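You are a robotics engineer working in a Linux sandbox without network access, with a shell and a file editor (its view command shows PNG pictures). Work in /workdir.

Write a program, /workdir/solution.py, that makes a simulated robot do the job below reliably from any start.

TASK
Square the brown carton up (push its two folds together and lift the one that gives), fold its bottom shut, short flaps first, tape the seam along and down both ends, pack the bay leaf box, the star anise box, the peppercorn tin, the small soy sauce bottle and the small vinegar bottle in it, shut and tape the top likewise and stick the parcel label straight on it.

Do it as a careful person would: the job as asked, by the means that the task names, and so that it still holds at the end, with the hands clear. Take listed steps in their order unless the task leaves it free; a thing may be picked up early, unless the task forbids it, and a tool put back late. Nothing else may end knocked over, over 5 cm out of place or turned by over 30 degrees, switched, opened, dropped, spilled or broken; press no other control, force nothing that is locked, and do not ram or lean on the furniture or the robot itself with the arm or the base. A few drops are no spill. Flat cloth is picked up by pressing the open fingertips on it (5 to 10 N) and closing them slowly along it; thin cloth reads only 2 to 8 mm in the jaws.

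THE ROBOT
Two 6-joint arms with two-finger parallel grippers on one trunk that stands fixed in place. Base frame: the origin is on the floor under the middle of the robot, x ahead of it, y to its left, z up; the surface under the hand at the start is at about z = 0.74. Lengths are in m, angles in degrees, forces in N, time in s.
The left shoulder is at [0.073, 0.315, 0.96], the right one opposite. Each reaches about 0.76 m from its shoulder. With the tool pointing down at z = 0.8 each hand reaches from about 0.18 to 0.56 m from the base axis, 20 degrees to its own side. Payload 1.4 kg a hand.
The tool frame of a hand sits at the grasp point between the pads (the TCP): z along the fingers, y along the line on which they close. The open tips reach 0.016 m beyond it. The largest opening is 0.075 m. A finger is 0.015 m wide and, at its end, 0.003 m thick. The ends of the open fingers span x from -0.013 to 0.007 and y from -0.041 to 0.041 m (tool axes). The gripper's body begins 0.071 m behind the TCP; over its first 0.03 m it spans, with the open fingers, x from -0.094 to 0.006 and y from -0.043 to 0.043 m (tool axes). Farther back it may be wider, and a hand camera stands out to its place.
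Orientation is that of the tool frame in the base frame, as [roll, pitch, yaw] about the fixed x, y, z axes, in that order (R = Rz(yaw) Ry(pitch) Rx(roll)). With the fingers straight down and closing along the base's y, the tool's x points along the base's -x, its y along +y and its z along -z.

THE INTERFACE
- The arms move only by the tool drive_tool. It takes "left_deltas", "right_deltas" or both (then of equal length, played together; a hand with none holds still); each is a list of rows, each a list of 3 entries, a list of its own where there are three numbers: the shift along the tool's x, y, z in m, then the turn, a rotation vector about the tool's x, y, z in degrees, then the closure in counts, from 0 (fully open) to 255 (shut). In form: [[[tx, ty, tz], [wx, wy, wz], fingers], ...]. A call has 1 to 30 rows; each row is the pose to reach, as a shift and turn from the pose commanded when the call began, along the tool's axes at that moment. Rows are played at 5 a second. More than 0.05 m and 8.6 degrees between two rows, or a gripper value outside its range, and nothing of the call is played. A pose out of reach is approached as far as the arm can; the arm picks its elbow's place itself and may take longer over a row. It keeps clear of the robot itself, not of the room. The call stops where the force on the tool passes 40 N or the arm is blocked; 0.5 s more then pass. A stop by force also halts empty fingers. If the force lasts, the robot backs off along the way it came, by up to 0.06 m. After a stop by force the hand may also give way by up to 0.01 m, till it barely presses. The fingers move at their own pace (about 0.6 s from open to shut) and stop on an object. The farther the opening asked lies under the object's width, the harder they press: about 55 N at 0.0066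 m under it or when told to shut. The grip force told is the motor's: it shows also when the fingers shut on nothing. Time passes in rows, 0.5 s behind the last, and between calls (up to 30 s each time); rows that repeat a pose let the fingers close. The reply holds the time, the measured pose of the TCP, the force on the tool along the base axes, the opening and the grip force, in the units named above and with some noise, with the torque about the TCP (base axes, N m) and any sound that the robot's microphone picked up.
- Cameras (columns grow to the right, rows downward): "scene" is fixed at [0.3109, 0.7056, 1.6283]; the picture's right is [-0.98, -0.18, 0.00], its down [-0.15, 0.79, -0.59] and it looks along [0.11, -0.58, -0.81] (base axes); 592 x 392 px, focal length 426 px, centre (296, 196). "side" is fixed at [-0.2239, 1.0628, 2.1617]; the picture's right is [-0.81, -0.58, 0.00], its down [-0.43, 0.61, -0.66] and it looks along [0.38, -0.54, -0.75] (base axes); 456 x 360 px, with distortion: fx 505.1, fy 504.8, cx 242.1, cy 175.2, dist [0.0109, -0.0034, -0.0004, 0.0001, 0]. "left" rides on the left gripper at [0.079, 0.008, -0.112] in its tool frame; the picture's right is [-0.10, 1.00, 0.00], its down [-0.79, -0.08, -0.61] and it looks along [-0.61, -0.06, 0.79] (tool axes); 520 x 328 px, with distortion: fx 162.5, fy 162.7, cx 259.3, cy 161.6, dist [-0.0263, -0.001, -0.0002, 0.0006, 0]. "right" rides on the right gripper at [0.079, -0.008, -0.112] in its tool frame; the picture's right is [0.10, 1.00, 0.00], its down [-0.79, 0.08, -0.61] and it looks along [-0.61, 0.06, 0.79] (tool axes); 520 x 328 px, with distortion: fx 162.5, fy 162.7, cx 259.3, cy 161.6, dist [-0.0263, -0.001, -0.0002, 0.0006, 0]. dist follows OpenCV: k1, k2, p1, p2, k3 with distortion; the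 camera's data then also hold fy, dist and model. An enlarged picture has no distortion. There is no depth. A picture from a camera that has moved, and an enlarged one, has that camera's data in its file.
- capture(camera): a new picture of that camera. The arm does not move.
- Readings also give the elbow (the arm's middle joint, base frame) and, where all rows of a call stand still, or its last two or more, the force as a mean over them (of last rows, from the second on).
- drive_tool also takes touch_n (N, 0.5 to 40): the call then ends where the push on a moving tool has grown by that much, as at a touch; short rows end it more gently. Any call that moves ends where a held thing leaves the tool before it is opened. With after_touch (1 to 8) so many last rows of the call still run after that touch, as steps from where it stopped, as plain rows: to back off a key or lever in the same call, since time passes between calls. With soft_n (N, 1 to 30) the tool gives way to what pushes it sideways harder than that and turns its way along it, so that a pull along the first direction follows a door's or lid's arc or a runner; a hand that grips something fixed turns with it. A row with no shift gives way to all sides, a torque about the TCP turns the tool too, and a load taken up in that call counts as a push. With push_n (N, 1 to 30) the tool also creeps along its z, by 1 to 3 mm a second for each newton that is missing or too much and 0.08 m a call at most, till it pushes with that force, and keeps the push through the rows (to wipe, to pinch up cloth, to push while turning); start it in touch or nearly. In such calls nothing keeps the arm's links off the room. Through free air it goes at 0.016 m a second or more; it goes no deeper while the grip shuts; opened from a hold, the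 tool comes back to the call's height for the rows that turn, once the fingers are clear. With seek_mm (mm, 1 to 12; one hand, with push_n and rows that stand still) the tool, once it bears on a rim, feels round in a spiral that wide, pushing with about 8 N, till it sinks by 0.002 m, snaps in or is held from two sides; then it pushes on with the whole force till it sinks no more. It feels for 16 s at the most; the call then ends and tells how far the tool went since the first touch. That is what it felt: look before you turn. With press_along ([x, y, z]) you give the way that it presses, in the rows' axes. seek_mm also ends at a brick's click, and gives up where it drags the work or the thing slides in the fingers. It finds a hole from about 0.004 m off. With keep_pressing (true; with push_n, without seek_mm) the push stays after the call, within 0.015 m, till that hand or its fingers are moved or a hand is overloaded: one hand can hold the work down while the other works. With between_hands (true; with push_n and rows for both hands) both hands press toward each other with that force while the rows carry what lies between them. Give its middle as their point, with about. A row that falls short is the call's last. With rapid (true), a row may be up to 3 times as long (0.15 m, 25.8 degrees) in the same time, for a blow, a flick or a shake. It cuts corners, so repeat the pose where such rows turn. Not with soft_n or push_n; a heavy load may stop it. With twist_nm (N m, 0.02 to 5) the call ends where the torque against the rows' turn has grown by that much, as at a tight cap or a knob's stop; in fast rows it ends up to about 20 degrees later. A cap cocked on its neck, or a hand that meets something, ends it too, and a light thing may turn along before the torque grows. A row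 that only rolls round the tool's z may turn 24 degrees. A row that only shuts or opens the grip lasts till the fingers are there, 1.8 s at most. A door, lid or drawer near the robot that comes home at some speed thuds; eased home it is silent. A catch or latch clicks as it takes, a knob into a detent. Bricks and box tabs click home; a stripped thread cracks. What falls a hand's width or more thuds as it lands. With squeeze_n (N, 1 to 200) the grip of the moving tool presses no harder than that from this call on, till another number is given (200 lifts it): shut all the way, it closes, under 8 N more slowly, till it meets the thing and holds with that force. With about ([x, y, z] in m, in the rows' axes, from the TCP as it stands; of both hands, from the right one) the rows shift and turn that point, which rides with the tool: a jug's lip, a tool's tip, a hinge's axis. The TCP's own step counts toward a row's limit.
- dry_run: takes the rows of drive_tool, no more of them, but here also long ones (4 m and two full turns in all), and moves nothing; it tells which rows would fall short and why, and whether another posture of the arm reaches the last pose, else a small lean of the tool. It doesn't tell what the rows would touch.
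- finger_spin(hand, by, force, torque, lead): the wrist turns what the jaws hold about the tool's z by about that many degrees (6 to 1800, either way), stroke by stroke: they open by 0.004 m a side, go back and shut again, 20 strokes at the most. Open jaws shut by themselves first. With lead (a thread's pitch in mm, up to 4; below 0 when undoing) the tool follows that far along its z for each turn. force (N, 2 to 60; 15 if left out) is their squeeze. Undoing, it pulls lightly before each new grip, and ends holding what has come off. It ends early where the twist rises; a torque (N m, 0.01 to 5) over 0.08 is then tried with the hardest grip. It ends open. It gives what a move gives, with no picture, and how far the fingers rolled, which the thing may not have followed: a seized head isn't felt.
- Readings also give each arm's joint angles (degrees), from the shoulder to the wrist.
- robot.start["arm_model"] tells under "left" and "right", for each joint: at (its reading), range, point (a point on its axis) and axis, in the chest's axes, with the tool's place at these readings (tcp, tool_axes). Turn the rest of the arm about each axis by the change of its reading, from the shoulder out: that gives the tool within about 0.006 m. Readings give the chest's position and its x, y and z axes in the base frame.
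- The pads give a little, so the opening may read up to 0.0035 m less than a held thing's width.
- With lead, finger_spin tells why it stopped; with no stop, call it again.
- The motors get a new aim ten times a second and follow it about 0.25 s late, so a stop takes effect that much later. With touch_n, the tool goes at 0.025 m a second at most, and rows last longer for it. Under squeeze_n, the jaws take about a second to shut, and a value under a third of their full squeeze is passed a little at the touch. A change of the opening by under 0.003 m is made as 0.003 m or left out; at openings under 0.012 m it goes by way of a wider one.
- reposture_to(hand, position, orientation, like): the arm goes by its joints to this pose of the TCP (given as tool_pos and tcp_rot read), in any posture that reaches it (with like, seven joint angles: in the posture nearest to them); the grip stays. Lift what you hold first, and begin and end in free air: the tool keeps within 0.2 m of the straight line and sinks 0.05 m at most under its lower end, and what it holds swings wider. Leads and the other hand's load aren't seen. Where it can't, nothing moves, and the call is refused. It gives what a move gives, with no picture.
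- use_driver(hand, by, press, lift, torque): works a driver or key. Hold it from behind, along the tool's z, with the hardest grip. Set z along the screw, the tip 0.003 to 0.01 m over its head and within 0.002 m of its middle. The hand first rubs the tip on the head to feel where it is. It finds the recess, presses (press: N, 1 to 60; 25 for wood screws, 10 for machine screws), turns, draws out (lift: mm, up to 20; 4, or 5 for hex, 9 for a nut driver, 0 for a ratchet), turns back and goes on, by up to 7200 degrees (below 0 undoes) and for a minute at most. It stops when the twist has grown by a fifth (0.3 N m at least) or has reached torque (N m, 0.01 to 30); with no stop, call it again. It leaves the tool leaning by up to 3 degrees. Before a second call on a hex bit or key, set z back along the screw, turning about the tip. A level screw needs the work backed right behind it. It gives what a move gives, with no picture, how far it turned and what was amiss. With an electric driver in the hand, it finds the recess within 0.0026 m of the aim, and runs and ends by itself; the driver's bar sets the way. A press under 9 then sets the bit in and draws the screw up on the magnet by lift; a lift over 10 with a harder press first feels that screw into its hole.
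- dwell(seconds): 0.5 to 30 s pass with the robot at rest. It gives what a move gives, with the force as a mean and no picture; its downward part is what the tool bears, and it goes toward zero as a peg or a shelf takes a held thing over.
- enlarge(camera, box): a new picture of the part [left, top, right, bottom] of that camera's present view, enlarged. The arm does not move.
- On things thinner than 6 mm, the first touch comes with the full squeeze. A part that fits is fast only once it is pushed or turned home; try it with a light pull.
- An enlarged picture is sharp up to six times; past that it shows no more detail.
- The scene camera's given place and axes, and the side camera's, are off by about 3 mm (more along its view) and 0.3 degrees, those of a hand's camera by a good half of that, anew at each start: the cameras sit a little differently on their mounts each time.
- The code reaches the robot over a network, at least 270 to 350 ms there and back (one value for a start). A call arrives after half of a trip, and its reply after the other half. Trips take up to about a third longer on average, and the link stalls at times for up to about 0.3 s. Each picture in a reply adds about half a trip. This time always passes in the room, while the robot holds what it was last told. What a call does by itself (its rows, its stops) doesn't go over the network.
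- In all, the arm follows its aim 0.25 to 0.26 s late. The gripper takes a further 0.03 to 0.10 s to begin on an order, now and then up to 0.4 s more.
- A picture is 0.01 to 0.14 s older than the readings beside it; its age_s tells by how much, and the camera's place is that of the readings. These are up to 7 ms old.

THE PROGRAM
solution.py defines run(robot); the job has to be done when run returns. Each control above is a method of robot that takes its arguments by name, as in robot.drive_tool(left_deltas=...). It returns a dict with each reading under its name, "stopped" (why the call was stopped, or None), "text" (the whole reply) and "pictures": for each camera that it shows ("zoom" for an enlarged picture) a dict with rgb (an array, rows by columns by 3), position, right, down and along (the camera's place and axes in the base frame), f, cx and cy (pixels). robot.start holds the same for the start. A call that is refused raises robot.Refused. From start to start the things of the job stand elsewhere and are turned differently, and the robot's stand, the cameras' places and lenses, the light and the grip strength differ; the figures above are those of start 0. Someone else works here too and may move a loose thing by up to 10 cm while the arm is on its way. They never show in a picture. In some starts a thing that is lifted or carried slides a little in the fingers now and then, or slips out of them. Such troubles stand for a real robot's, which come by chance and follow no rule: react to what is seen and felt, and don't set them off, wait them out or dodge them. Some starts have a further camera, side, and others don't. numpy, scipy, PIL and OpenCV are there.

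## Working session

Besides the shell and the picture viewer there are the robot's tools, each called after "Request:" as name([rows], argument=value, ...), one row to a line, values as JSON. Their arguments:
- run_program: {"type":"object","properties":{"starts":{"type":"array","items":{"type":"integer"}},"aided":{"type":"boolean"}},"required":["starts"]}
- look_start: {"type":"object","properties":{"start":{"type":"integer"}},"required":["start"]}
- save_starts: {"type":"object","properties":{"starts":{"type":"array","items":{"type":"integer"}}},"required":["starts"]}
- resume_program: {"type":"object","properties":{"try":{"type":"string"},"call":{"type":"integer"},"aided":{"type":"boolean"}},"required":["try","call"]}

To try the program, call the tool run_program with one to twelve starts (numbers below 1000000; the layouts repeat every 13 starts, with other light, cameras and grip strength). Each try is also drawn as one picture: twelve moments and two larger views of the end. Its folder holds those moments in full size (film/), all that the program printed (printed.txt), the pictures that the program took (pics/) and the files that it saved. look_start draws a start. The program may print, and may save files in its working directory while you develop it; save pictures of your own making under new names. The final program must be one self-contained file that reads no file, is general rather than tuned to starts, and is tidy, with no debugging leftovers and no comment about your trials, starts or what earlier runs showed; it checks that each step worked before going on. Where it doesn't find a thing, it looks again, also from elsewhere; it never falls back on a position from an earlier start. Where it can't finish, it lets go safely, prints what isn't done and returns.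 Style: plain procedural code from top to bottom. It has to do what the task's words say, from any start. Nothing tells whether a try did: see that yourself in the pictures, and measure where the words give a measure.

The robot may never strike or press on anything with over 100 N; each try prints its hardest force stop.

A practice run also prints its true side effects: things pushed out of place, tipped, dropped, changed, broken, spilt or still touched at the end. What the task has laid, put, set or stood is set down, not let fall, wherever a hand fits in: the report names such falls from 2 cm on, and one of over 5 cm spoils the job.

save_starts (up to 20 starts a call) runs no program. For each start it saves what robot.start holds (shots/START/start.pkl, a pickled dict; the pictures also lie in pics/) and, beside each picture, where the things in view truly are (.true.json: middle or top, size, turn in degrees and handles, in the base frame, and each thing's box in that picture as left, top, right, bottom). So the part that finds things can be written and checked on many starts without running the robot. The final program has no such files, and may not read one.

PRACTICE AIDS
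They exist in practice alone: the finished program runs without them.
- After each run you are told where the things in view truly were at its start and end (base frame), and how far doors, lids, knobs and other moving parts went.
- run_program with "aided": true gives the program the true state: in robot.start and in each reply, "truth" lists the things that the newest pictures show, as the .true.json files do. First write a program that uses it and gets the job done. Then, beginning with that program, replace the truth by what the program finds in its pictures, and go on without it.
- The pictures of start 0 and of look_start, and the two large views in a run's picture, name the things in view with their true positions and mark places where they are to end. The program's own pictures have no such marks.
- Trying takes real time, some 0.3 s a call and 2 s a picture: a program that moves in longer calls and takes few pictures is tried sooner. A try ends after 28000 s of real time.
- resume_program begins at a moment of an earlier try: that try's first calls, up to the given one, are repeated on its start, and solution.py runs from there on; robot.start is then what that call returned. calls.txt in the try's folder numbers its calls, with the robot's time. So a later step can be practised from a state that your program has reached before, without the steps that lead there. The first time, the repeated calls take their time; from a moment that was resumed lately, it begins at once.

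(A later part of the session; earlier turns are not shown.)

Request:
run_program(starts=[1031,1032,1033,1035,1036,1040,1043,1044,1045,1046])

```text
start 1031: the program ran to its end; ended at 1809 s after 892 calls; force stops 0; side effects: none; picture: runs/121_start1031/film.png
truly, at the start (base frame, m): brown carton middle [0.389, 0.051, 0.742], turned -87.0 degrees; bay leaf box middle [0.619, 0.267, 0.76], turned 63.0 degrees; brown carton inside top [0.345, 0.049, 0.818], turned -87.0 degrees; star anise box middle [0.503, 0.326, 0.764], turned 63.0 degrees; peppercorn tin middle [0.505, 0.417, 0.772], turned 63.0 degrees; small soy sauce bottle middle [0.693, 0.324, 0.784], turned 63.0 degrees; small vinegar bottle middle [0.599, 0.371, 0.784], turned 63.0 degrees; parcel label middle [0.423, -0.459, 0.815], turned -91.0 degrees; label feeder middle [0.449, -0.46, 0.777], turned -91.0 degrees; red tape gun middle [0.412, -0.285, 0.769], turned 6.0 degrees; brown carton right bottom flap middle [0.313, -0.138, 0.744], turned to -0.0 degrees (shut 90.0, open 0.0); brown carton back bottom flap middle [0.308, -0.103, 0.751], turned to 0.0 degrees (shut 90.0, open 0.0); brown carton back wall middle [0.396, -0.099, 0.751], turned to 178.0 degrees (shut 90.0, open 0.0); brown carton back top flap middle [0.485, -0.095, 0.751], turned to 0.0 degrees (shut 90.0, open 0.0)
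truly, at the end (base frame, m): brown carton middle [0.463, 0.013, 0.792], turned 178.0 degrees; bay leaf box middle [0.52, 0.114, 0.803], turned 87.0 degrees; brown carton inside top [0.465, 0.09, 0.748], turned 178.0 degrees; star anise box middle [0.53, 0.117, 0.767], turned 89.0 degrees; peppercorn tin middle [0.533, 0.043, 0.775], turned 97.0 degrees; small soy sauce bottle middle [0.456, 0.062, 0.784], turned 115.0 degrees; small vinegar bottle middle [0.453, 0.115, 0.784], turned -61.0 degrees; parcel label middle [0.464, 0.054, 0.845], turned -89.0 degrees; red tape gun middle [0.402, -0.283, 0.769], turned 8.0 degrees; brown carton right top flap middle [0.391, 0.093, 0.835], turned to 96.4 degrees (shut 90.0, open 0.0); label feeder middle [0.449, -0.46, 0.777], turned -91.0 degrees; brown carton back top flap middle [0.466, 0.129, 0.843], turned to 90.1 degrees (shut 90.0, open 0.0); brown carton right wall middle [0.353, 0.094, 0.792], turned to 89.6 degrees (shut 90.0, open 0.0); brown carton back wall middle [0.467, 0.167, 0.792], turned to 90.4 degrees (shut 90.0, open 0.0); brown carton front top flap middle [0.464, 0.052, 0.843], turned to 90.1 degrees (shut 90.0, open 0.0); brown carton back bottom flap middle [0.466, 0.129, 0.742], turned to 90.0 degrees (shut 90.0, open 0.0)
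truly, parts that move: brown carton right bottom flap turns from 90 (shut) to 0 (open) degrees: -0 at the start, -0.5 to 110.4 on the way, 89.7 at the end; brown carton back bottom flap turns from 90 (shut) to 0 (open) degrees: 0 at the start, -2.1 to 90.3 on the way, 90 at the end; brown carton back wall turns from 90 (shut) to 0 (open) degrees: 178 at the start, 45 to 178 on the way, 90.4 at the end; brown carton back top flap turns from 90 (shut) to 0 (open) degrees: 0 at the start, -1.7 to 90.3 on the way, 90.1 at the end; brown carton left bottom flap turns from 90 (shut) to 0 (open) degrees: 0 at the start, 0 to 159.8 on the way, 89.7 at the end; brown carton left wall turns from 90 (shut) to 0 (open) degrees: 2 at the start, 2 to 135 on the way, 89.6 at the end; brown carton front bottom flap turns from 90 (shut) to 0 (open) degrees: 0 at the start, -0.2 to 90.3 on the way, 90 at the end; brown carton left top flap turns from 90 (shut) to 0 (open) degrees: 0 at the start, -1.6 to 104.2 on the way, 89.8 at the end
The carton is packed, taped and labelled.

start 1032: the program ran to its end; ended at 1711 s after 842 calls; force stops 0; side effects: none; picture: runs/121_start1032/film.png
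truly, at the start (base frame, m): brown carton middle [0.398, 0.0, 0.742], turned -98.0 degrees; bay leaf box middle [0.588, 0.371, 0.76], turned 159.0 degrees; brown carton inside top [0.354, 0.007, 0.818], turned -98.0 degrees; star anise box middle [0.542, 0.25, 0.764], turned 159.0 degrees; peppercorn tin middle [0.451, 0.241, 0.772], turned 159.0 degrees; small soy sauce bottle middle [0.523, 0.438, 0.784], turned 159.0 degrees; small vinegar bottle middle [0.486, 0.34, 0.784], turned 159.0 degrees; parcel label middle [0.444, -0.51, 0.815], turned -90.0 degrees; red tape gun middle [0.417, -0.345, 0.769], turned 1.0 degrees; label feeder middle [0.47, -0.51, 0.777], turned -90.0 degrees; brown carton right bottom flap middle [0.288, -0.171, 0.744], turned to -0.0 degrees (shut 90.0, open 0.0); brown carton right wall middle [0.372, -0.183, 0.744], turned to 2.0 degrees (shut 90.0, open 0.0); brown carton back bottom flap middle [0.289, -0.135, 0.751], turned to 0.0 degrees (shut 90.0, open 0.0); brown carton back wall middle [0.377, -0.148, 0.751], turned to 178.0 degrees (shut 90.0, open 0.0); brown carton back top flap middle [0.465, -0.161, 0.751], turned to 0.0 degrees (shut 90.0, open 0.0); goods tray middle [0.526, 0.325, 0.746], turned 159.0 degrees
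truly, at the end (base frame, m): brown carton middle [0.477, -0.186, 0.792], turned -167.0 degrees; bay leaf box middle [0.506, -0.074, 0.803], turned 103.0 degrees; brown carton inside top [0.459, -0.111, 0.748], turned -167.0 degrees; star anise box middle [0.514, -0.074, 0.767], turned 104.0 degrees; peppercorn tin middle [0.536, -0.144, 0.775], turned 147.0 degrees; small soy sauce bottle middle [0.458, -0.14, 0.784], turned -104.0 degrees; small vinegar bottle middle [0.44, -0.09, 0.784], turned 62.0 degrees; parcel label middle [0.463, -0.141, 0.845], turned -75.0 degrees; red tape gun middle [0.41, -0.347, 0.769], turned 1.0 degrees; brown carton right top flap middle [0.387, -0.128, 0.836], turned to 95.3 degrees (shut 90.0, open 0.0); brown carton right wall middle [0.35, -0.137, 0.792], turned to 89.6 degrees (shut 90.0, open 0.0); brown carton front top flap middle [0.468, -0.149, 0.843], turned to 90.1 degrees (shut 90.0, open 0.0); brown carton back top flap middle [0.45, -0.074, 0.843], turned to 90.1 degrees (shut 90.0, open 0.0); label feeder middle [0.47, -0.51, 0.777], turned -90.0 degrees; goods tray middle [0.526, 0.325, 0.746], turned 159.0 degrees; brown carton front bottom flap middle [0.468, -0.149, 0.742], turned to 89.9 degrees (shut 90.0, open 0.0)
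truly, parts that move: brown carton right bottom flap turns from 90 (shut) to 0 (open) degrees: -0 at the start, -0.6 to 111.3 on the way, 89.7 at the end; brown carton right wall turns from 90 (shut) to 0 (open) degrees: 2 at the start, 2 to 135 on the way, 89.6 at the end; brown carton back bottom flap turns from 90 (shut) to 0 (open) degrees: 0 at the start, -3.7 to 90 on the way, 89.9 at the end; brown carton back wall turns from 90 (shut) to 0 (open) degrees: 178 at the start, 45 to 178 on the way, 90.4 at the end; brown carton back top flap turns from 90 (shut) to 0 (open) degrees: 0 at the start, -1.8 to 90.3 on the way, 90.1 at the end; brown carton left wall turns from 90 (shut) to 0 (open) degrees: 2 at the start, 2 to 135 on the way, 89.6 at the end; brown carton left top flap turns from 90 (shut) to 0 (open) degrees: 0 at the start, -1.7 to 104.3 on the way, 89.8 at the end; brown carton front top flap turns from 90 (shut) to 0 (open) degrees: 0 at the start, -1 to 90.4 on the way, 90.1 at the end
The carton is packed, taped and labelled.

start 1033: the program ran to its end; ended at 1820 s after 894 calls; force stops 0; side effects: none; picture: runs/121_start1033/film.png
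truly, at the start (base frame, m): brown carton middle [0.407, -0.001, 0.742], turned -88.0 degrees; bay leaf box middle [0.612, 0.324, 0.76], turned 118.0 degrees; brown carton inside top [0.362, -0.002, 0.818], turned -88.0 degrees; star anise box middle [0.497, 0.263, 0.764], turned 118.0 degrees; peppercorn tin middle [0.423, 0.316, 0.772], turned 118.0 degrees; small soy sauce bottle middle [0.608, 0.417, 0.784], turned 118.0 degrees; small vinegar bottle middle [0.515, 0.368, 0.784], turned 118.0 degrees; parcel label middle [0.418, -0.51, 0.815], turned -83.0 degrees; brown carton back bottom flap middle [0.324, -0.154, 0.751], turned to 0.0 degrees (shut 90.0, open 0.0); brown carton front bottom flap middle [0.318, -0.004, 0.742], turned to 0.0 degrees (shut 90.0, open 0.0); brown carton left bottom flap middle [0.321, 0.031, 0.748], turned to 0.0 degrees (shut 90.0, open 0.0); brown carton back wall middle [0.412, -0.151, 0.751], turned to 178.0 degrees (shut 90.0, open 0.0); brown carton left wall middle [0.406, 0.034, 0.748], turned to 2.0 degrees (shut 90.0, open 0.0); brown carton back top flap middle [0.501, -0.147, 0.751], turned to 0.0 degrees (shut 90.0, open 0.0); brown carton front top flap middle [0.496, 0.002, 0.742], turned to 0.0 degrees (shut 90.0, open 0.0); brown carton left top flap middle [0.491, 0.037, 0.748], turned to 0.0 degrees (shut 90.0, open 0.0)
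truly, at the end (base frame, m): brown carton middle [0.471, -0.188, 0.792], turned -166.0 degrees; bay leaf box middle [0.498, -0.076, 0.803], turned 104.0 degrees; brown carton inside top [0.453, -0.114, 0.748], turned -166.0 degrees; star anise box middle [0.509, -0.07, 0.767], turned 105.0 degrees; peppercorn tin middle [0.535, -0.139, 0.775], turned -177.0 degrees; small soy sauce bottle middle [0.451, -0.141, 0.784], turned 35.0 degrees; small vinegar bottle middle [0.433, -0.092, 0.784], turned -121.0 degrees; parcel label middle [0.451, -0.141, 0.845], turned -75.0 degrees; brown carton right top flap middle [0.381, -0.131, 0.838], turned to 92.4 degrees (shut 90.0, open 0.0); red tape gun middle [0.416, -0.322, 0.769], turned -1.0 degrees; brown carton right wall middle [0.344, -0.14, 0.792], turned to 89.8 degrees (shut 90.0, open 0.0); brown carton front top flap middle [0.462, -0.151, 0.843], turned to 90.1 degrees (shut 90.0, open 0.0); label feeder middle [0.444, -0.507, 0.777], turned -83.0 degrees; brown carton back top flap middle [0.443, -0.076, 0.843], turned to 90.1 degrees (shut 90.0, open 0.0); brown carton front bottom flap middle [0.462, -0.151, 0.742], turned to 90.0 degrees (shut 90.0, open 0.0); goods tray middle [0.535, 0.33, 0.746], turned 118.0 degrees
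truly, parts that move: brown carton back bottom flap turns from 90 (shut) to 0 (open) degrees: 0 at the start, -1.3 to 90.3 on the way, 90 at the end; brown carton front bottom flap turns from 90 (shut) to 0 (open) degrees: 0 at the start, -0.1 to 90.3 on the way, 90 at the end; brown carton left bottom flap turns from 90 (shut) to 0 (open) degrees: 0 at the start, 0 to 157 on the way, 89.7 at the end; brown carton back wall turns from 90 (shut) to 0 (open) degrees: 178 at the start, 45 to 178 on the way, 90.2 at the end; brown carton left wall turns from 90 (shut) to 0 (open) degrees: 2 at the start, 2 to 135 on the way, 89.8 at the end; brown carton back top flap turns from 90 (shut) to 0 (open) degrees: 0 at the start, -1.9 to 90.3 on the way, 90.1 at the end; brown carton front top flap turns from 90 (shut) to 0 (open) degrees: 0 at the start, -1.3 to 90.3 on the way, 90.1 at the end; brown carton left top flap turns from 90 (shut) to 0 (open) degrees: 0 at the start, -1.2 to 104.1 on the way, 89.8 at the end
The carton is packed, taped and labelled.

start 1035: the program ran to its end; ended at 1872 s after 931 calls; force stops 0; side effects: padala vinegar was dropped, not set down; picture: runs/121_start1035/film.png
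truly, at the start (base frame, m): brown carton middle [0.41, 0.2, 0.742], turned -90.0 degrees; bay leaf box middle [0.483, 0.465, 0.76], turned 18.0 degrees; brown carton inside top [0.365, 0.2, 0.818], turned -90.0 degrees; star anise box middle [0.443, 0.589, 0.764], turned 18.0 degrees; peppercorn tin middle [0.509, 0.652, 0.772], turned 18.0 degrees; small soy sauce bottle middle [0.575, 0.452, 0.784], turned 18.0 degrees; small vinegar bottle middle [0.543, 0.553, 0.784], turned 18.0 degrees; parcel label middle [0.389, -0.308, 0.815], turned -101.0 degrees; brown carton back bottom flap middle [0.321, 0.05, 0.751], turned to 0.0 degrees (shut 90.0, open 0.0); brown carton back wall middle [0.41, 0.05, 0.751], turned to 178.0 degrees (shut 90.0, open 0.0); red tape gun middle [0.409, -0.12, 0.769], turned -7.0 degrees; brown carton front bottom flap middle [0.321, 0.2, 0.742], turned to 0.0 degrees (shut 90.0, open 0.0); brown carton back top flap middle [0.499, 0.05, 0.751], turned to 0.0 degrees (shut 90.0, open 0.0); brown carton left bottom flap middle [0.325, 0.235, 0.748], turned to 0.0 degrees (shut 90.0, open 0.0); brown carton left wall middle [0.41, 0.235, 0.748], turned to 2.0 degrees (shut 90.0, open 0.0); brown carton front top flap middle [0.499, 0.2, 0.742], turned to 0.0 degrees (shut 90.0, open 0.0)
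truly, at the end (base frame, m): brown carton middle [0.438, 0.01, 0.792], turned 167.0 degrees; bay leaf box middle [0.513, 0.101, 0.763], turned -102.0 degrees; brown carton inside top [0.456, 0.085, 0.748], turned 167.0 degrees; star anise box middle [0.521, 0.094, 0.799], turned -103.0 degrees; peppercorn tin middle [0.512, 0.02, 0.775], turned -4.0 degrees; small soy sauce bottle middle [0.448, 0.113, 0.784], turned 48.0 degrees; small vinegar bottle middle [0.231, 0.326, 0.781], turned 42.0 degrees; parcel label middle [0.451, 0.052, 0.845], turned -104.0 degrees; label feeder middle [0.414, -0.313, 0.777], turned -101.0 degrees; brown carton right top flap middle [0.383, 0.102, 0.835], turned to 96.6 degrees (shut 90.0, open 0.0); brown carton right wall middle [0.346, 0.11, 0.792], turned to 89.5 degrees (shut 90.0, open 0.0); brown carton back top flap middle [0.463, 0.123, 0.843], turned to 90.1 degrees (shut 90.0, open 0.0); brown carton back wall middle [0.472, 0.16, 0.792], turned to 90.5 degrees (shut 90.0, open 0.0); red tape gun middle [0.408, -0.124, 0.769], turned -7.0 degrees; brown carton front top flap middle [0.447, 0.047, 0.843], turned to 90.1 degrees (shut 90.0, open 0.0); brown carton back bottom flap middle [0.463, 0.123, 0.742], turned to 90.0 degrees (shut 90.0, open 0.0)
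truly, parts that move: brown carton back bottom flap turns from 90 (shut) to 0 (open) degrees: 0 at the start, -1.1 to 90.3 on the way, 90 at the end; brown carton back wall turns from 90 (shut) to 0 (open) degrees: 178 at the start, 45.3 to 178 on the way, 90.5 at the end; brown carton front bottom flap turns from 90 (shut) to 0 (open) degrees: 0 at the start, -0.1 to 90.3 on the way, 90 at the end; brown carton back top flap turns from 90 (shut) to 0 (open) degrees: 0 at the start, -0.1 to 90.3 on the way, 90.1 at the end; brown carton left bottom flap turns from 90 (shut) to 0 (open) degrees: 0 at the start, -0.1 to 145.6 on the way, 89.7 at the end; brown carton left wall turns from 90 (shut) to 0 (open) degrees: 2 at the start, 2 to 134.7 on the way, 89.5 at the end; brown carton front top flap turns from 90 (shut) to 0 (open) degrees: 0 at the start, -1.1 to 90.3 on the way, 90.1 at the end; brown carton left top flap turns from 90 (shut) to 0 (open) degrees: 0 at the start, -1.6 to 104.2 on the way, 89.8 at the end
Could not pack the goods: the small vinegar bottle does not go down to its place.
The carton is packed, taped and labelled.

start 1036: the program ran to its end; ended at 1873 s after 928 calls; force stops 0; side effects: none; picture: runs/121_start1036/film.png
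truly, at the start (base frame, m): brown carton middle [0.487, -0.004, 0.742], turned -88.0 degrees; bay leaf box middle [0.609, 0.206, 0.76], turned 65.0 degrees; brown carton inside top [0.442, -0.005, 0.818], turned -88.0 degrees; star anise box middle [0.491, 0.261, 0.764], turned 65.0 degrees; peppercorn tin middle [0.49, 0.352, 0.772], turned 65.0 degrees; small soy sauce bottle middle [0.681, 0.265, 0.784], turned 65.0 degrees; small vinegar bottle middle [0.586, 0.309, 0.784], turned 65.0 degrees; parcel label middle [0.496, -0.502, 0.815], turned -97.0 degrees; brown carton back bottom flap middle [0.402, -0.156, 0.751], turned to 0.0 degrees (shut 90.0, open 0.0); brown carton front bottom flap middle [0.398, -0.006, 0.742], turned to 0.0 degrees (shut 90.0, open 0.0); brown carton left bottom flap middle [0.401, 0.029, 0.748], turned to 0.0 degrees (shut 90.0, open 0.0); brown carton right bottom flap middle [0.407, -0.191, 0.744], turned to -0.0 degrees (shut 90.0, open 0.0); brown carton back wall middle [0.491, -0.154, 0.751], turned to 178.0 degrees (shut 90.0, open 0.0); brown carton left wall middle [0.486, 0.031, 0.748], turned to 2.0 degrees (shut 90.0, open 0.0); brown carton right wall middle [0.492, -0.189, 0.744], turned to 2.0 degrees (shut 90.0, open 0.0); brown carton back top flap middle [0.58, -0.151, 0.751], turned to 0.0 degrees (shut 90.0, open 0.0)
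truly, at the end (base frame, m): brown carton middle [0.521, -0.163, 0.792], turned -158.0 degrees; bay leaf box middle [0.533, -0.048, 0.803], turned 110.0 degrees; brown carton inside top [0.493, -0.091, 0.748], turned -158.0 degrees; star anise box middle [0.541, -0.042, 0.767], turned 112.0 degrees; small soy sauce bottle middle [0.497, -0.12, 0.784], turned -31.0 degrees; small vinegar bottle middle [0.471, -0.074, 0.784], turned 175.0 degrees; parcel label middle [0.504, -0.118, 0.845], turned -66.0 degrees; brown carton right top flap middle [0.424, -0.119, 0.838], turned to 92.4 degrees (shut 90.0, open 0.0); brown carton right wall middle [0.388, -0.133, 0.792], turned to 89.6 degrees (shut 90.0, open 0.0); red tape gun middle [0.509, -0.347, 0.769], turned 3.0 degrees; brown carton front top flap middle [0.507, -0.127, 0.843], turned to 90.1 degrees (shut 90.0, open 0.0); brown carton right bottom flap middle [0.424, -0.119, 0.746], turned to 89.7 degrees (shut 90.0, open 0.0); brown carton back top flap middle [0.478, -0.056, 0.843], turned to 90.1 degrees (shut 90.0, open 0.0); label feeder middle [0.522, -0.505, 0.777], turned -97.0 degrees; goods tray middle [0.568, 0.271, 0.746], turned 65.0 degrees; brown carton front bottom flap middle [0.507, -0.127, 0.742], turned to 89.9 degrees (shut 90.0, open 0.0)
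truly, parts that move: brown carton back bottom flap turns from 90 (shut) to 0 (open) degrees: 0 at the start, -1.4 to 90.3 on the way, 89.9 at the end; brown carton front bottom flap turns from 90 (shut) to 0 (open) degrees: 0 at the start, -0.4 to 90.3 on the way, 89.9 at the end; brown carton left bottom flap turns from 90 (shut) to 0 (open) degrees: 0 at the start, -0.3 to 147.7 on the way, 89.7 at the end; brown carton right bottom flap turns from 90 (shut) to 0 (open) degrees: -0 at the start, -1.1 to 111.9 on the way, 89.7 at the end; brown carton back wall turns from 90 (shut) to 0 (open) degrees: 178 at the start, 45 to 178 on the way, 90.4 at the end; brown carton left wall turns from 90 (shut) to 0 (open) degrees: 2 at the start, 2 to 135 on the way, 89.6 at the end; brown carton right wall turns from 90 (shut) to 0 (open) degrees: 2 at the start, 2 to 135 on the way, 89.6 at the end; brown carton back top flap turns from 90 (shut) to 0 (open) degrees: 0 at the start, -0.2 to 90.3 on the way, 90.1 at the end
The carton is packed, taped and labelled.

start 1040: the program ran to its end; ended at 1870 s after 906 calls; force stops 0; side effects: none; picture: runs/121_start1040/film.png
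truly, at the start (base frame, m): brown carton middle [0.419, 0.047, 0.742], turned -91.0 degrees; bay leaf box middle [0.67, 0.404, 0.76], turned 139.0 degrees; brown carton inside top [0.375, 0.048, 0.818], turned -91.0 degrees; star anise box middle [0.585, 0.306, 0.764], turned 139.0 degrees; peppercorn tin middle [0.497, 0.33, 0.772], turned 139.0 degrees; small soy sauce bottle middle [0.633, 0.49, 0.784], turned 139.0 degrees; small vinegar bottle middle [0.564, 0.41, 0.784], turned 139.0 degrees; parcel label middle [0.461, -0.459, 0.815], turned -94.0 degrees; brown carton back bottom flap middle [0.327, -0.101, 0.751], turned to 0.0 degrees (shut 90.0, open 0.0); brown carton right bottom flap middle [0.33, -0.136, 0.744], turned to -0.0 degrees (shut 90.0, open 0.0); brown carton front bottom flap middle [0.331, 0.049, 0.742], turned to 0.0 degrees (shut 90.0, open 0.0); brown carton back wall middle [0.416, -0.103, 0.751], turned to 178.0 degrees (shut 90.0, open 0.0); brown carton left bottom flap middle [0.335, 0.084, 0.748], turned to 0.0 degrees (shut 90.0, open 0.0); brown carton right wall middle [0.415, -0.138, 0.744], turned to 2.0 degrees (shut 90.0, open 0.0); brown carton left wall middle [0.42, 0.082, 0.748], turned to 2.0 degrees (shut 90.0, open 0.0); brown carton back top flap middle [0.504, -0.105, 0.751], turned to 0.0 degrees (shut 90.0, open 0.0)
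truly, at the end (base frame, m): brown carton middle [0.488, -0.115, 0.792], turned 174.0 degrees; bay leaf box middle [0.549, -0.017, 0.803], turned 84.0 degrees; brown carton inside top [0.496, -0.039, 0.748], turned 174.0 degrees; star anise box middle [0.558, -0.017, 0.767], turned 86.0 degrees; small soy sauce bottle middle [0.484, -0.064, 0.784], turned 164.0 degrees; small vinegar bottle middle [0.486, -0.012, 0.784], turned -126.0 degrees; parcel label middle [0.492, -0.07, 0.845], turned -96.0 degrees; red tape gun middle [0.47, -0.289, 0.769], turned -4.0 degrees; label feeder middle [0.487, -0.461, 0.777], turned -94.0 degrees; brown carton front top flap middle [0.492, -0.077, 0.843], turned to 90.1 degrees (shut 90.0, open 0.0); brown carton right top flap middle [0.422, -0.031, 0.835], turned to 96.4 degrees (shut 90.0, open 0.0); brown carton right wall middle [0.385, -0.027, 0.792], turned to 89.6 degrees (shut 90.0, open 0.0); goods tray middle [0.596, 0.383, 0.746], turned 139.0 degrees; brown carton right bottom flap middle [0.423, -0.031, 0.745], turned to 89.7 degrees (shut 90.0, open 0.0); brown carton back wall middle [0.504, 0.038, 0.792], turned to 90.4 degrees (shut 90.0, open 0.0); brown carton front bottom flap middle [0.492, -0.077, 0.742], turned to 90.0 degrees (shut 90.0, open 0.0)
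truly, parts that move: brown carton back bottom flap turns from 90 (shut) to 0 (open) degrees: 0 at the start, -1.7 to 90.2 on the way, 90 at the end; brown carton right bottom flap turns from 90 (shut) to 0 (open) degrees: -0 at the start, -0.7 to 104.8 on the way, 89.7 at the end; brown carton front bottom flap turns from 90 (shut) to 0 (open) degrees: 0 at the start, 0 to 90.3 on the way, 90 at the end; brown carton back wall turns from 90 (shut) to 0 (open) degrees: 178 at the start, 45 to 178 on the way, 90.4 at the end; brown carton left bottom flap turns from 90 (shut) to 0 (open) degrees: 0 at the start, -0.7 to 156 on the way, 89.7 at the end; brown carton right wall turns from 90 (shut) to 0 (open) degrees: 2 at the start, 2 to 135 on the way, 89.6 at the end; brown carton left wall turns from 90 (shut) to 0 (open) degrees: 2 at the start, 2 to 135 on the way, 89.6 at the end; brown carton back top flap turns from 90 (shut) to 0 (open) degrees: 0 at the start, -0.4 to 90.2 on the way, 90 at the end
The carton is packed, taped and labelled.

start 1043: the program ran to its end; ended at 1806 s after 928 calls; force stops 0; side effects: none; picture: runs/121_start1043/film.png
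truly, at the start (base frame, m): bay leaf box middle [0.612, 0.527, 0.76], turned 118.0 degrees; brown carton inside top [0.365, 0.2, 0.818], turned -90.0 degrees; star anise box middle [0.497, 0.467, 0.764], turned 118.0 degrees; peppercorn tin middle [0.423, 0.521, 0.772], turned 118.0 degrees; small soy sauce bottle middle [0.609, 0.62, 0.784], turned 118.0 degrees; small vinegar bottle middle [0.516, 0.571, 0.784], turned 118.0 degrees; parcel label middle [0.444, -0.31, 0.815], turned -90.0 degrees; brown carton back bottom flap middle [0.321, 0.05, 0.751], turned to 0.0 degrees (shut 90.0, open 0.0); brown carton back wall middle [0.41, 0.05, 0.751], turned to 178.0 degrees (shut 90.0, open 0.0); brown carton front bottom flap middle [0.321, 0.2, 0.742], turned to 0.0 degrees (shut 90.0, open 0.0); red tape gun middle [0.43, -0.16, 0.769], turned 0.0 degrees; brown carton back top flap middle [0.499, 0.05, 0.751], turned to 0.0 degrees (shut 90.0, open 0.0); brown carton left bottom flap middle [0.325, 0.235, 0.748], turned to 0.0 degrees (shut 90.0, open 0.0); brown carton left wall middle [0.41, 0.235, 0.748], turned to 2.0 degrees (shut 90.0, open 0.0); brown carton front top flap middle [0.499, 0.2, 0.742], turned to 0.0 degrees (shut 90.0, open 0.0); brown carton left top flap middle [0.495, 0.235, 0.748], turned to 0.0 degrees (shut 90.0, open 0.0)
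truly, at the end (base frame, m): brown carton middle [0.463, 0.052, 0.792], turned -165.0 degrees; bay leaf box middle [0.487, 0.163, 0.803], turned 105.0 degrees; brown carton inside top [0.444, 0.126, 0.748], turned -165.0 degrees; star anise box middle [0.496, 0.169, 0.767], turned 107.0 degrees; peppercorn tin middle [0.52, 0.1, 0.775], turned 167.0 degrees; small soy sauce bottle middle [0.44, 0.096, 0.784], turned -31.0 degrees; small vinegar bottle middle [0.421, 0.146, 0.786], turned -28.0 degrees; parcel label middle [0.444, 0.088, 0.845], turned -79.0 degrees; brown carton back top flap middle [0.434, 0.163, 0.843], turned to 90.1 degrees (shut 90.0, open 0.0); brown carton back wall middle [0.424, 0.2, 0.792], turned to 90.2 degrees (shut 90.0, open 0.0); brown carton right top flap middle [0.372, 0.107, 0.839], turned to 89.9 degrees (shut 90.0, open 0.0); label feeder middle [0.47, -0.31, 0.777], turned -90.0 degrees; brown carton right wall middle [0.335, 0.098, 0.792], turned to 89.8 degrees (shut 90.0, open 0.0); red tape gun middle [0.426, -0.164, 0.769], turned 0.0 degrees; brown carton front top flap middle [0.454, 0.089, 0.843], turned to 90.1 degrees (shut 90.0, open 0.0); brown carton back bottom flap middle [0.434, 0.164, 0.742], turned to 90.0 degrees (shut 90.0, open 0.0)
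truly, parts that move: brown carton back bottom flap turns from 90 (shut) to 0 (open) degrees: 0 at the start, -1.2 to 90.3 on the way, 90 at the end; brown carton back wall turns from 90 (shut) to 0 (open) degrees: 178 at the start, 45 to 178 on the way, 90.2 at the end; brown carton front bottom flap turns from 90 (shut) to 0 (open) degrees: 0 at the start, -0.2 to 90.3 on the way, 90 at the end; brown carton back top flap turns from 90 (shut) to 0 (open) degrees: 0 at the start, -0.4 to 90.3 on the way, 90.1 at the end; brown carton left bottom flap turns from 90 (shut) to 0 (open) degrees: 0 at the start, -0.6 to 155.1 on the way, 89.7 at the end; brown carton left wall turns from 90 (shut) to 0 (open) degrees: 2 at the start, 2 to 135 on the way, 89.8 at the end; brown carton front top flap turns from 90 (shut) to 0 (open) degrees: 0 at the start, -1.1 to 90.3 on the way, 90.1 at the end; brown carton left top flap turns from 90 (shut) to 0 (open) degrees: 0 at the start, -1.6 to 104.2 on the way, 89.8 at the end
The carton is packed, taped and labelled.

start 1044: the program ran to its end; ended at 1755 s after 882 calls; force stops 0; side effects: none; picture: runs/121_start1044/film.png
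truly, at the start (base frame, m): brown carton middle [0.389, 0.051, 0.742], turned -87.0 degrees; bay leaf box middle [0.619, 0.267, 0.76], turned 63.0 degrees; brown carton inside top [0.345, 0.049, 0.818], turned -87.0 degrees; star anise box middle [0.503, 0.326, 0.764], turned 63.0 degrees; peppercorn tin middle [0.505, 0.417, 0.772], turned 63.0 degrees; small soy sauce bottle middle [0.693, 0.324, 0.784], turned 63.0 degrees; small vinegar bottle middle [0.599, 0.371, 0.784], turned 63.0 degrees; parcel label middle [0.423, -0.459, 0.815], turned -91.0 degrees; brown carton back bottom flap middle [0.308, -0.103, 0.751], turned to 0.0 degrees (shut 90.0, open 0.0); brown carton right bottom flap middle [0.313, -0.138, 0.744], turned to -0.0 degrees (shut 90.0, open 0.0); brown carton front bottom flap middle [0.3, 0.046, 0.742], turned to 0.0 degrees (shut 90.0, open 0.0); brown carton back wall middle [0.396, -0.099, 0.751], turned to 178.0 degrees (shut 90.0, open 0.0); brown carton left bottom flap middle [0.303, 0.082, 0.748], turned to 0.0 degrees (shut 90.0, open 0.0); brown carton right wall middle [0.398, -0.134, 0.744], turned to 2.0 degrees (shut 90.0, open 0.0); brown carton left wall middle [0.388, 0.086, 0.748], turned to 2.0 degrees (shut 90.0, open 0.0); brown carton back top flap middle [0.485, -0.095, 0.751], turned to 0.0 degrees (shut 90.0, open 0.0)
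truly, at the end (base frame, m): brown carton middle [0.466, 0.009, 0.792], turned 177.0 degrees; bay leaf box middle [0.525, 0.108, 0.803], turned 87.0 degrees; brown carton inside top [0.47, 0.085, 0.748], turned 177.0 degrees; star anise box middle [0.534, 0.11, 0.767], turned 88.0 degrees; peppercorn tin middle [0.538, 0.039, 0.775], turned 114.0 degrees; small soy sauce bottle middle [0.46, 0.059, 0.784], turned 82.0 degrees; small vinegar bottle middle [0.456, 0.111, 0.786], turned 127.0 degrees; parcel label middle [0.472, 0.054, 0.845], turned -94.0 degrees; red tape gun middle [0.433, -0.287, 0.769], turned 6.0 degrees; label feeder middle [0.449, -0.46, 0.777], turned -91.0 degrees; brown carton right top flap middle [0.396, 0.089, 0.835], turned to 96.4 degrees (shut 90.0, open 0.0); brown carton back top flap middle [0.471, 0.124, 0.843], turned to 90.0 degrees (shut 90.0, open 0.0); brown carton right wall middle [0.358, 0.091, 0.792], turned to 89.7 degrees (shut 90.0, open 0.0); brown carton back wall middle [0.473, 0.162, 0.792], turned to 90.3 degrees (shut 90.0, open 0.0); brown carton front top flap middle [0.468, 0.047, 0.843], turned to 90.1 degrees (shut 90.0, open 0.0); brown carton back bottom flap middle [0.471, 0.124, 0.742], turned to 90.0 degrees (shut 90.0, open 0.0)
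truly, parts that move: brown carton back bottom flap turns from 90 (shut) to 0 (open) degrees: 0 at the start, -1.3 to 90.3 on the way, 90 at the end; brown carton right bottom flap turns from 90 (shut) to 0 (open) degrees: -0 at the start, -0.9 to 107.7 on the way, 89.7 at the end; brown carton front bottom flap turns from 90 (shut) to 0 (open) degrees: 0 at the start, -1.4 to 90.3 on the way, 90 at the end; brown carton back wall turns from 90 (shut) to 0 (open) degrees: 178 at the start, 45 to 178 on the way, 90.3 at the end; brown carton left bottom flap turns from 90 (shut) to 0 (open) degrees: 0 at the start, -0.2 to 149.7 on the way, 89.7 at the end; brown carton right wall turns from 90 (shut) to 0 (open) degrees: 2 at the start, 2 to 135 on the way, 89.7 at the end; brown carton left wall turns from 90 (shut) to 0 (open) degrees: 2 at the start, 2 to 135 on the way, 89.7 at the end; brown carton back top flap turns from 90 (shut) to 0 (open) degrees: 0 at the start, -1.8 to 90.1 on the way, 90 at the end
The carton is packed, taped and labelled.

start 1045: the program ran to its end; ended at 1763 s after 873 calls; force stops 0; side effects: none; picture: runs/121_start1045/film.png
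truly, at the start (base frame, m): brown carton middle [0.398, 0.0, 0.742], turned -98.0 degrees; bay leaf box middle [0.588, 0.371, 0.76], turned 159.0 degrees; brown carton inside top [0.354, 0.007, 0.818], turned -98.0 degrees; star anise box middle [0.542, 0.249, 0.764], turned 159.0 degrees; peppercorn tin middle [0.451, 0.241, 0.772], turned 159.0 degrees; small soy sauce bottle middle [0.523, 0.438, 0.784], turned 159.0 degrees; small vinegar bottle middle [0.486, 0.34, 0.784], turned 159.0 degrees; parcel label middle [0.444, -0.51, 0.815], turned -90.0 degrees; brown carton back bottom flap middle [0.289, -0.135, 0.751], turned to 0.0 degrees (shut 90.0, open 0.0); brown carton front bottom flap middle [0.31, 0.013, 0.742], turned to 0.0 degrees (shut 90.0, open 0.0); brown carton left bottom flap middle [0.319, 0.047, 0.748], turned to 0.0 degrees (shut 90.0, open 0.0); brown carton back wall middle [0.377, -0.148, 0.751], turned to 178.0 degrees (shut 90.0, open 0.0); brown carton left wall middle [0.403, 0.035, 0.748], turned to 2.0 degrees (shut 90.0, open 0.0); brown carton back top flap middle [0.465, -0.161, 0.751], turned to 0.0 degrees (shut 90.0, open 0.0); brown carton front top flap middle [0.486, -0.013, 0.742], turned to 0.0 degrees (shut 90.0, open 0.0); brown carton left top flap middle [0.487, 0.023, 0.748], turned to 0.0 degrees (shut 90.0, open 0.0)
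truly, at the end (base frame, m): brown carton middle [0.476, -0.188, 0.792], turned -167.0 degrees; bay leaf box middle [0.507, -0.075, 0.803], turned 102.0 degrees; brown carton inside top [0.458, -0.113, 0.748], turned -167.0 degrees; star anise box middle [0.521, -0.067, 0.767], turned 104.0 degrees; peppercorn tin middle [0.54, -0.135, 0.775], turned 148.0 degrees; small soy sauce bottle middle [0.456, -0.14, 0.784], turned -102.0 degrees; small vinegar bottle middle [0.439, -0.09, 0.784], turned 60.0 degrees; parcel label middle [0.459, -0.148, 0.845], turned -75.0 degrees; brown carton right top flap middle [0.386, -0.13, 0.835], turned to 96.4 degrees (shut 90.0, open 0.0); red tape gun middle [0.417, -0.346, 0.769], turned 0.0 degrees; brown carton right wall middle [0.349, -0.139, 0.792], turned to 89.6 degrees (shut 90.0, open 0.0); brown carton front top flap middle [0.467, -0.151, 0.843], turned to 90.1 degrees (shut 90.0, open 0.0); brown carton back top flap middle [0.449, -0.076, 0.843], turned to 90.1 degrees (shut 90.0, open 0.0); label feeder middle [0.47, -0.51, 0.777], turned -90.0 degrees; goods tray middle [0.526, 0.325, 0.746], turned 159.0 degrees; brown carton front bottom flap middle [0.467, -0.151, 0.742], turned to 89.9 degrees (shut 90.0, open 0.0)
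truly, parts that move: brown carton back bottom flap turns from 90 (shut) to 0 (open) degrees: 0 at the start, -1.8 to 90.2 on the way, 90 at the end; brown carton front bottom flap turns from 90 (shut) to 0 (open) degrees: 0 at the start, -0.6 to 90.3 on the way, 89.9 at the end; brown carton left bottom flap turns from 90 (shut) to 0 (open) degrees: 0 at the start, 0 to 160 on the way, 89.7 at the end; brown carton back wall turns from 90 (shut) to 0 (open) degrees: 178 at the start, 45 to 178 on the way, 90.4 at the end; brown carton left wall turns from 90 (shut) to 0 (open) degrees: 2 at the start, 2 to 135 on the way, 89.6 at the end; brown carton back top flap turns from 90 (shut) to 0 (open) degrees: 0 at the start, -1.8 to 90.3 on the way, 90.1 at the end; brown carton front top flap turns from 90 (shut) to 0 (open) degrees: 0 at the start, -0.9 to 90.3 on the way, 90.1 at the end; brown carton left top flap turns from 90 (shut) to 0 (open) degrees: 0 at the start, -2.2 to 104.2 on the way, 89.8 at the end
The carton is packed, taped and labelled.

start 1046: the program ran to its end; ended at 1791 s after 897 calls; force stops 0; side effects: none; picture: runs/121_start1046/film.png
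truly, at the start (base frame, m): brown carton middle [0.407, -0.001, 0.742], turned -88.0 degrees; bay leaf box middle [0.612, 0.324, 0.76], turned 118.0 degrees; brown carton inside top [0.362, -0.002, 0.818], turned -88.0 degrees; star anise box middle [0.497, 0.263, 0.764], turned 118.0 degrees; peppercorn tin middle [0.423, 0.316, 0.772], turned 118.0 degrees; small soy sauce bottle middle [0.608, 0.417, 0.784], turned 118.0 degrees; small vinegar bottle middle [0.515, 0.368, 0.784], turned 118.0 degrees; parcel label middle [0.418, -0.51, 0.815], turned -83.0 degrees; brown carton front bottom flap middle [0.318, -0.004, 0.742], turned to 0.0 degrees (shut 90.0, open 0.0); brown carton left bottom flap middle [0.321, 0.031, 0.748], turned to 0.0 degrees (shut 90.0, open 0.0); brown carton back bottom flap middle [0.324, -0.154, 0.751], turned to 0.0 degrees (shut 90.0, open 0.0); brown carton left wall middle [0.406, 0.034, 0.748], turned to 2.0 degrees (shut 90.0, open 0.0); brown carton back wall middle [0.412, -0.151, 0.751], turned to 178.0 degrees (shut 90.0, open 0.0); brown carton left top flap middle [0.491, 0.037, 0.748], turned to 0.0 degrees (shut 90.0, open 0.0); brown carton front top flap middle [0.496, 0.002, 0.742], turned to 0.0 degrees (shut 90.0, open 0.0); brown carton back top flap middle [0.501, -0.147, 0.751], turned to 0.0 degrees (shut 90.0, open 0.0)
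truly, at the end (base frame, m): brown carton middle [0.464, -0.165, 0.792], turned -167.0 degrees; bay leaf box middle [0.493, -0.051, 0.803], turned 104.0 degrees; brown carton inside top [0.446, -0.09, 0.748], turned -167.0 degrees; star anise box middle [0.502, -0.046, 0.767], turned 104.0 degrees; peppercorn tin middle [0.528, -0.115, 0.775], turned -176.0 degrees; small soy sauce bottle middle [0.446, -0.116, 0.784], turned 30.0 degrees; small vinegar bottle middle [0.427, -0.069, 0.784], turned -128.0 degrees; parcel label middle [0.451, -0.119, 0.845], turned -77.0 degrees; red tape gun middle [0.415, -0.32, 0.769], turned -2.0 degrees; brown carton right top flap middle [0.374, -0.107, 0.836], turned to 95.2 degrees (shut 90.0, open 0.0); brown carton right wall middle [0.337, -0.116, 0.792], turned to 89.8 degrees (shut 90.0, open 0.0); brown carton front top flap middle [0.455, -0.128, 0.843], turned to 90.1 degrees (shut 90.0, open 0.0); label feeder middle [0.444, -0.507, 0.777], turned -83.0 degrees; brown carton back top flap middle [0.436, -0.053, 0.843], turned to 90.1 degrees (shut 90.0, open 0.0); goods tray middle [0.535, 0.33, 0.746], turned 118.0 degrees; brown carton front bottom flap middle [0.455, -0.128, 0.742], turned to 90.0 degrees (shut 90.0, open 0.0)
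truly, parts that move: brown carton front bottom flap turns from 90 (shut) to 0 (open) degrees: 0 at the start, 0 to 90.3 on the way, 90 at the end; brown carton left bottom flap turns from 90 (shut) to 0 (open) degrees: 0 at the start, 0 to 147.7 on the way, 89.7 at the end; brown carton back bottom flap turns from 90 (shut) to 0 (open) degrees: 0 at the start, -1.4 to 90.3 on the way, 90 at the end; brown carton left wall turns from 90 (shut) to 0 (open) degrees: 2 at the start, 2 to 135 on the way, 89.8 at the end; brown carton back wall turns from 90 (shut) to 0 (open) degrees: 178 at the start, 45 to 178 on the way, 90.2 at the end; brown carton left top flap turns from 90 (shut) to 0 (open) degrees: 0 at the start, -2 to 104.3 on the way, 89.8 at the end; brown carton front top flap turns from 90 (shut) to 0 (open) degrees: 0 at the start, -1.4 to 90.3 on the way, 90.1 at the end; brown carton back top flap turns from 90 (shut) to 0 (open) degrees: 0 at the start, -1.9 to 90.3 on the way, 90.1 at the end
The carton is packed, taped and labelled.
```

```bash
cd /workdir && cat new/m_pack.py
```

```text
# ---------------------------------------------------------------- packing

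PAD, FLOOR = np.array([-0.004, 0.0, 0.006]), CARD - HALF[2]
HOLDS = {"bay leaf box": (0.022, 14), "star anise box": (0.029, 14), "peppercorn tin": (0.044, 20), "small soy sauce bottle": (0.078, 25), "small vinegar bottle": (0.078, 25)}


def good_grip(name, lean, along=0.0, tilt=0.0, lower=0.0):
    """The tool's pose in the frame of one of the goods, closing across it and leaning toward its -y."""
    return tip_at([0, along, HOLDS[name][0] - lower - GOODS[name]["size"][2] / 2], rot(Y, tilt) @ leaning(-90, lean), PAD)


def girth(name, grip):
    """How wide one of the goods is where a grip takes it; a bottle's cap is narrower than its body."""
    return 0.025 if apply(grip, PAD)[2] > 0.025 else GOODS[name]["size"][0]


def slots():
    """For each of the goods its pose in the carton as it is let go, and the grip that gets it there.

    All keep out of the left end, which the short flap there swings through."""
    def by_reach(*names):
        return sorted(names, key=lambda name: np.linalg.norm((S["things"][name][:3, 3] - ARM["left"]["point"][0])[:2]) if name in S["things"] else 0)

    (lower, upper), (near, far), places = by_reach(*list(GOODS)[:2]), by_reach(*list(GOODS)[3:]), {}
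    for name, x, y, z, tilt, lean in (("peppercorn tin", -0.04, -0.072, 0, 17, 43), (near, 0.025, 0.016, -CARD, -4, -7), (lower, 0.031, None, 0, -14, 40),
                                      (far, -0.03, 0.008, -CARD, 6, -4), (upper, 0.029, None, GOODS[lower]["size"][2], -12, 40)):
        size = GOODS[name]["size"]
        middle = y or max(-0.067, size[1] / 2 + 0.009 - HALF[1])
        P = pose([x, middle, FLOOR + z + size[0] / 2 * sin(abs(tilt))], rot(Y, tilt)) @ pose(size[2] / 2 * UP)
        places[name] = P, good_grip(name, lean, 0 if y else -0.067 - middle)
    return places


def entry(P, grip):
    """Poses of the tool from over the flaps down to a slot.

    A steep hand leans more while it is high up, where the wrist would be at its end, and keeps its bottle off the boxes till it is nearly down."""
    T, rise = P @ grip, ON_FLAPS + 0.025 - P[2, 3] + np.linalg.norm(grip[:3, 3]) / 2 + 0.02
    more = max(0, 24 + math.degrees(math.asin(grip[1, 2])))
    return [tip_at(apply(T, PAD) + [0, 0.01 * (more > 0 and height > 0.02), height], rot(X, -more * ramp(height, 0.07, rise)) @ T[:3, :3], PAD)
            for height in (rise, 0.75 * rise, 0.5 * rise, 0.25 * rise, 0.012, 0.003, 0)]


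def good_balls(name):
    x, y, z = GOODS[name]["size"] / 2
    return np.array([[0, b * (y - x), c * max(z - x, 0), 1.15 * x] for b in (-1, 1) for c in (-1, 1)])


def ways_to_take(name, grips):
    """The frames that one of the goods can be given where it stands, each with each of the grips, and the room that the hand has for them."""
    T = S["things"][name]
    frames = np.repeat(T @ pose(NONE, rot(UP, np.arange(0.0, 360, 10 if GOODS[name]["round"] else 180))), len(grips), 0)
    grips = np.tile(grips, (len(frames) // len(grips), 1, 1))
    blocks = room(name, "tray")
    score = np.min([ease("left", moved(frames @ grips, above * UP), blocks, (), girth(name, grips[0]) + 0.02) for above in (0, 0.04, 0.09)], 0)
    return frames, grips, np.minimum(score, 20 * (0.38 - np.abs((frames @ grips)[:, 2, 1])))


def any_grips(name):
    """Grips for moving one of the goods, and their flaws.

    A bottle is taken by its body where there is room; what has toppled is taken at a slant, or else from above."""
    shifts = [0] if GOODS[name]["round"] else (-0.012, 0, 0.012)
    standing = [(range(-10, 56, 5), lower) for lower in (0.04 * ("bottle" in name), 0)]
    toppled = [(leans, HOLDS[name][0] - 0.031) for leans in ((-45, -40, 40, 45, 50), (-105, -90, -75, 75, 90, 105))]
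    for leans, lower in standing if S["things"][name][2, 2] > 0.9 else toppled:
        grips = np.array([good_grip(name, lean, along, tilt, lower) for lean in leans for along in shifts for tilt in (0, -14, 14)])
        if ways_to_take(name, grips)[2].max() > 0.4:
            break
    return grips, 1.2 * np.abs(grips[:, 2, 1])


def take_good(name, grips, flaws):
    """Grips one of the goods with the best of some grips and lifts it; tells whether it was still in its place for that."""
    frames, grips, score = ways_to_take(name, grips)
    k = (np.minimum(score, 0.75) + 0.1 * score - np.resize(flaws, len(score))).argmax()
    log("  take", name, "score", score[k].round(2), "tool", (frames[k] @ grips[k])[:3, 2])  #dbg
    if score[k] < -0.3:
        raise Trouble(f"the {name} is out of reach")
    grip, spin, wide, higher = grips[k], inv(S["things"][name]) @ frames[k], girth(name, grips[k]), 0.0
    travel("left", moved(frames[k] @ grip, 0.085 * UP), room(), WIDE)
    for _ in range(4):
        if not look_again(name, ["left"]):
            return False
        T = S["things"][name] @ spin @ pose(higher * UP) @ grip
        S["opening"]["left"] = min(wide + 0.024, WIDE)
        go("left", moved(T, 0.035 * UP), step=0.015)
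        settle("left", moved(T, 0.035 * UP))
        go("left", moved(told("left"), -0.035 * UP), step=0.01)
        settle("left", T, 3)
        jaws("left", 0.0, squeeze_n=HOLDS[name][1])
        log("  took", width("left"), mm(tip_of("left") - apply(T, TIP)))  #dbg
        if -0.008 < width("left") - wide < (0.0035 if wide < 0.03 else 0.008):
            S["things"][name] = S["things"][name] @ spin
            hold("left", name, grip, good_balls(name))
            go("left", moved(T, 0.01 * UP), moved(T, 0.1 * UP), step=0.02)
            return True
        higher += 0.004 * np.sign(width("left") - wide)
        jaws("left", min(wide + 0.024, WIDE))
        go("left", moved(T, 0.085 * UP), step=0.02)
    raise Trouble(f"the {name} could not be gripped")


def put_good(way):
    """Takes what the left hand holds down a way of tool poses, lets it go and comes back."""
    name = S["held"]["left"]["name"]
    for T in way[:1] + way[:-1]:
        miss = servo({"left": effort(T)}, 0.015)["left"]
        if np.abs(miss).max() > 0.005: log("  down", mm(T[2, 3] - way[-1][2, 3]), mm(miss), width("left"))  #dbg
    miss = servo({"left": effort(way[-1], -1.5 * UP, free=UP)})["left"]
    log("  put", mm(miss), width("left"))  #dbg
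    if miss[2] > 0.016:
        raise Trouble(f"the {name} does not go down to its place")
    jaws("left", width("left") + 0.01)
    empty("left")
    for T in way[-3::-1]:
        servo({"left": effort(T)}, 0.02)


def stand_good(P):
    """Stands what the left hand holds at P, on the table or the tray."""
    name, grip = S["held"]["left"]["name"], S["held"]["left"]["grip"]
    way = [moved(P @ grip, height * UP) for height in (0.09, 0.04, 0.012, 0.003, 0)]
    travel("left", way[0], room())
    put_good(way)
    S["things"][name] = pose(P[:3, 3]) if GOODS[name]["round"] and P[2, 2] > 0.9 else P


def staging_place(name, next_grip):
    """A free place on the table, if possible well off its edge, where the left hand can put down what it holds and take it with the next grip.

    What has toppled and is held from above stays lying, turned so that it can be taken at a slant."""
    size, held, blocks = GOODS[name]["size"], S["held"]["left"], room()
    lying = abs(held["grip"][2, 2]) < 0.4
    P = flat_poses(lattice((S["edges"][0] + 0.06, -0.1), (0.58, S["edges"][1] + TABLE_LENGTH - 0.07), 0.025, np.arange(0, 360, 15)), TABLE + size[0 if lying else 2] / 2).reshape(-1, 24, 4, 4)
    clear = (gaps(P[:, 0, :3, 3], blocks[1:]) - size.max() / 2) / 0.03
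    P, clear = P[clear > 0.3] @ pose(NONE, held["place"][:3, :3] if lying else np.eye(3)), clear[clear > 0.3, None]

    def room_with(grip):
        return np.min([ease("left", moved(P @ grip, above * UP).reshape(-1, 4, 4), blocks, (), WIDE) for above in (0, 0.1)], 0).reshape(-1, 24)

    if lying:
        then = np.max([room_with(placed(0, 0, 0, spin) @ good_grip(name, lean)) for spin in (0, 180) for lean in (-45, 45)], 0)
    else:
        then = room_with(next_grip).max(1, keepdims=True) if GOODS[name]["round"] else room_with(next_grip)
    score = np.minimum(np.minimum(room_with(held["grip"]), clear), np.maximum(then, 0.15))
    log("  staging room", score.max().round(2))  #dbg
    return P.reshape(-1, 4, 4)[(score + np.minimum(P[..., 0, 3] - S["edges"][0], 0.2)).argmax()]


def pack_good(name, P, grip):
    """Takes one of the goods to its slot, at need by way of a free place; leaves it if it is not where it was last seen."""
    if ways_to_take(name, grip[None])[2].max() < 0.45:
        if not take_good(name, *any_grips(name)):
            return
        stand_good(staging_place(name, grip))
        log("  staging", mm(S["things"][name][:2, 3]))  #dbg
    if ways_to_take(name, grip[None])[2].max() < 0.1 or not take_good(name, grip[None], [0]):
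        return
    for _ in range(4):
        travel("left", S["things"]["carton"] @ entry(P, grip)[0], room())
        if find_carton(["left"]):
            break
    put_good([S["things"]["carton"] @ T for T in entry(P, grip)])
    shot(name, "left"); log("  in", name, mm(apply(inv(true_carton()), D["recent"][name]["centre"] + D["shift"]) - P[:3, 3]) if name in D["recent"] else "", truth_line())  #dbg


def next_good(places):
    """Of the goods still to be packed, the one that is freest to take; the upper box waits for the lower."""
    lowest_box = min(GOODS, key=lambda name: places[name][0][2, 3] if name in places and not GOODS[name]["round"] else 9)
    ready = [name for name in places if GOODS[name]["round"] or name == lowest_box]
    scores = [max(min(ways_to_take(name, places[name][1][None])[2].max(), 0.7), min(ways_to_take(name, any_grips(name)[0])[2].max(), 0.7) - 0.25) for name in ready]
    return ready[np.argmax(scores)]


def find_lost(name):
    """Looks from two sides for one of the goods that may have fallen over."""
    place = S["things"][name][:3, 3]
    pictures = glance(place, 0.3, ["left"])
    look_out(["left"], place)
    T, clear = search(name, pictures + [look("left")], place, 0.2, 0.012, any_way=True)
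    if not clear:
        raise Trouble(f"the {name} is not to be seen")
    S["things"][name] = T


def pack():
    rest("right")
    if S.get("last good") in S["things"]:
        find_lost(S["last good"])
    for _ in range(16):
        places = {name: place for name, place in S["slots"].items() if name in S["things"]}
        if not places:
            return rest("left")
        name = S["last good"] = next_good(places)
        pack_good(name, *places[name])
    raise Trouble("the goods are not where they seem to be")


def packing_place():
    """Where the open carton can be packed without being in the way of the goods, and both its short flaps can be gripped."""
    places, blocks = S.setdefault("slots", slots()), room("carton", *GOODS)
    takes = [frames @ grips for name in places if name in S["things"] for frames, grips, _ in [ways_to_take(name, np.array([good_grip(name, lean) for lean in (10, 25, 40)]))]]

    def further(B):
        return min([ease("left", T, blocks + [block(B, [-ON_SIDE, -END, -0.1], [ON_SIDE, END, ON_FLAPS])], (), WIDE, spare=0.03).max() for T in takes] + [between_arms(B)])

    needs = [("left", entry(P, grip)[k], girth(name, grip) + 0.01, None) for name, (P, grip) in places.items() for k in (-1, 2, 0)]
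    return best_place(needs + SLIDING_NEEDS, ON_BOTTOM, np.arange(10, 81, 10), further)[0]
```

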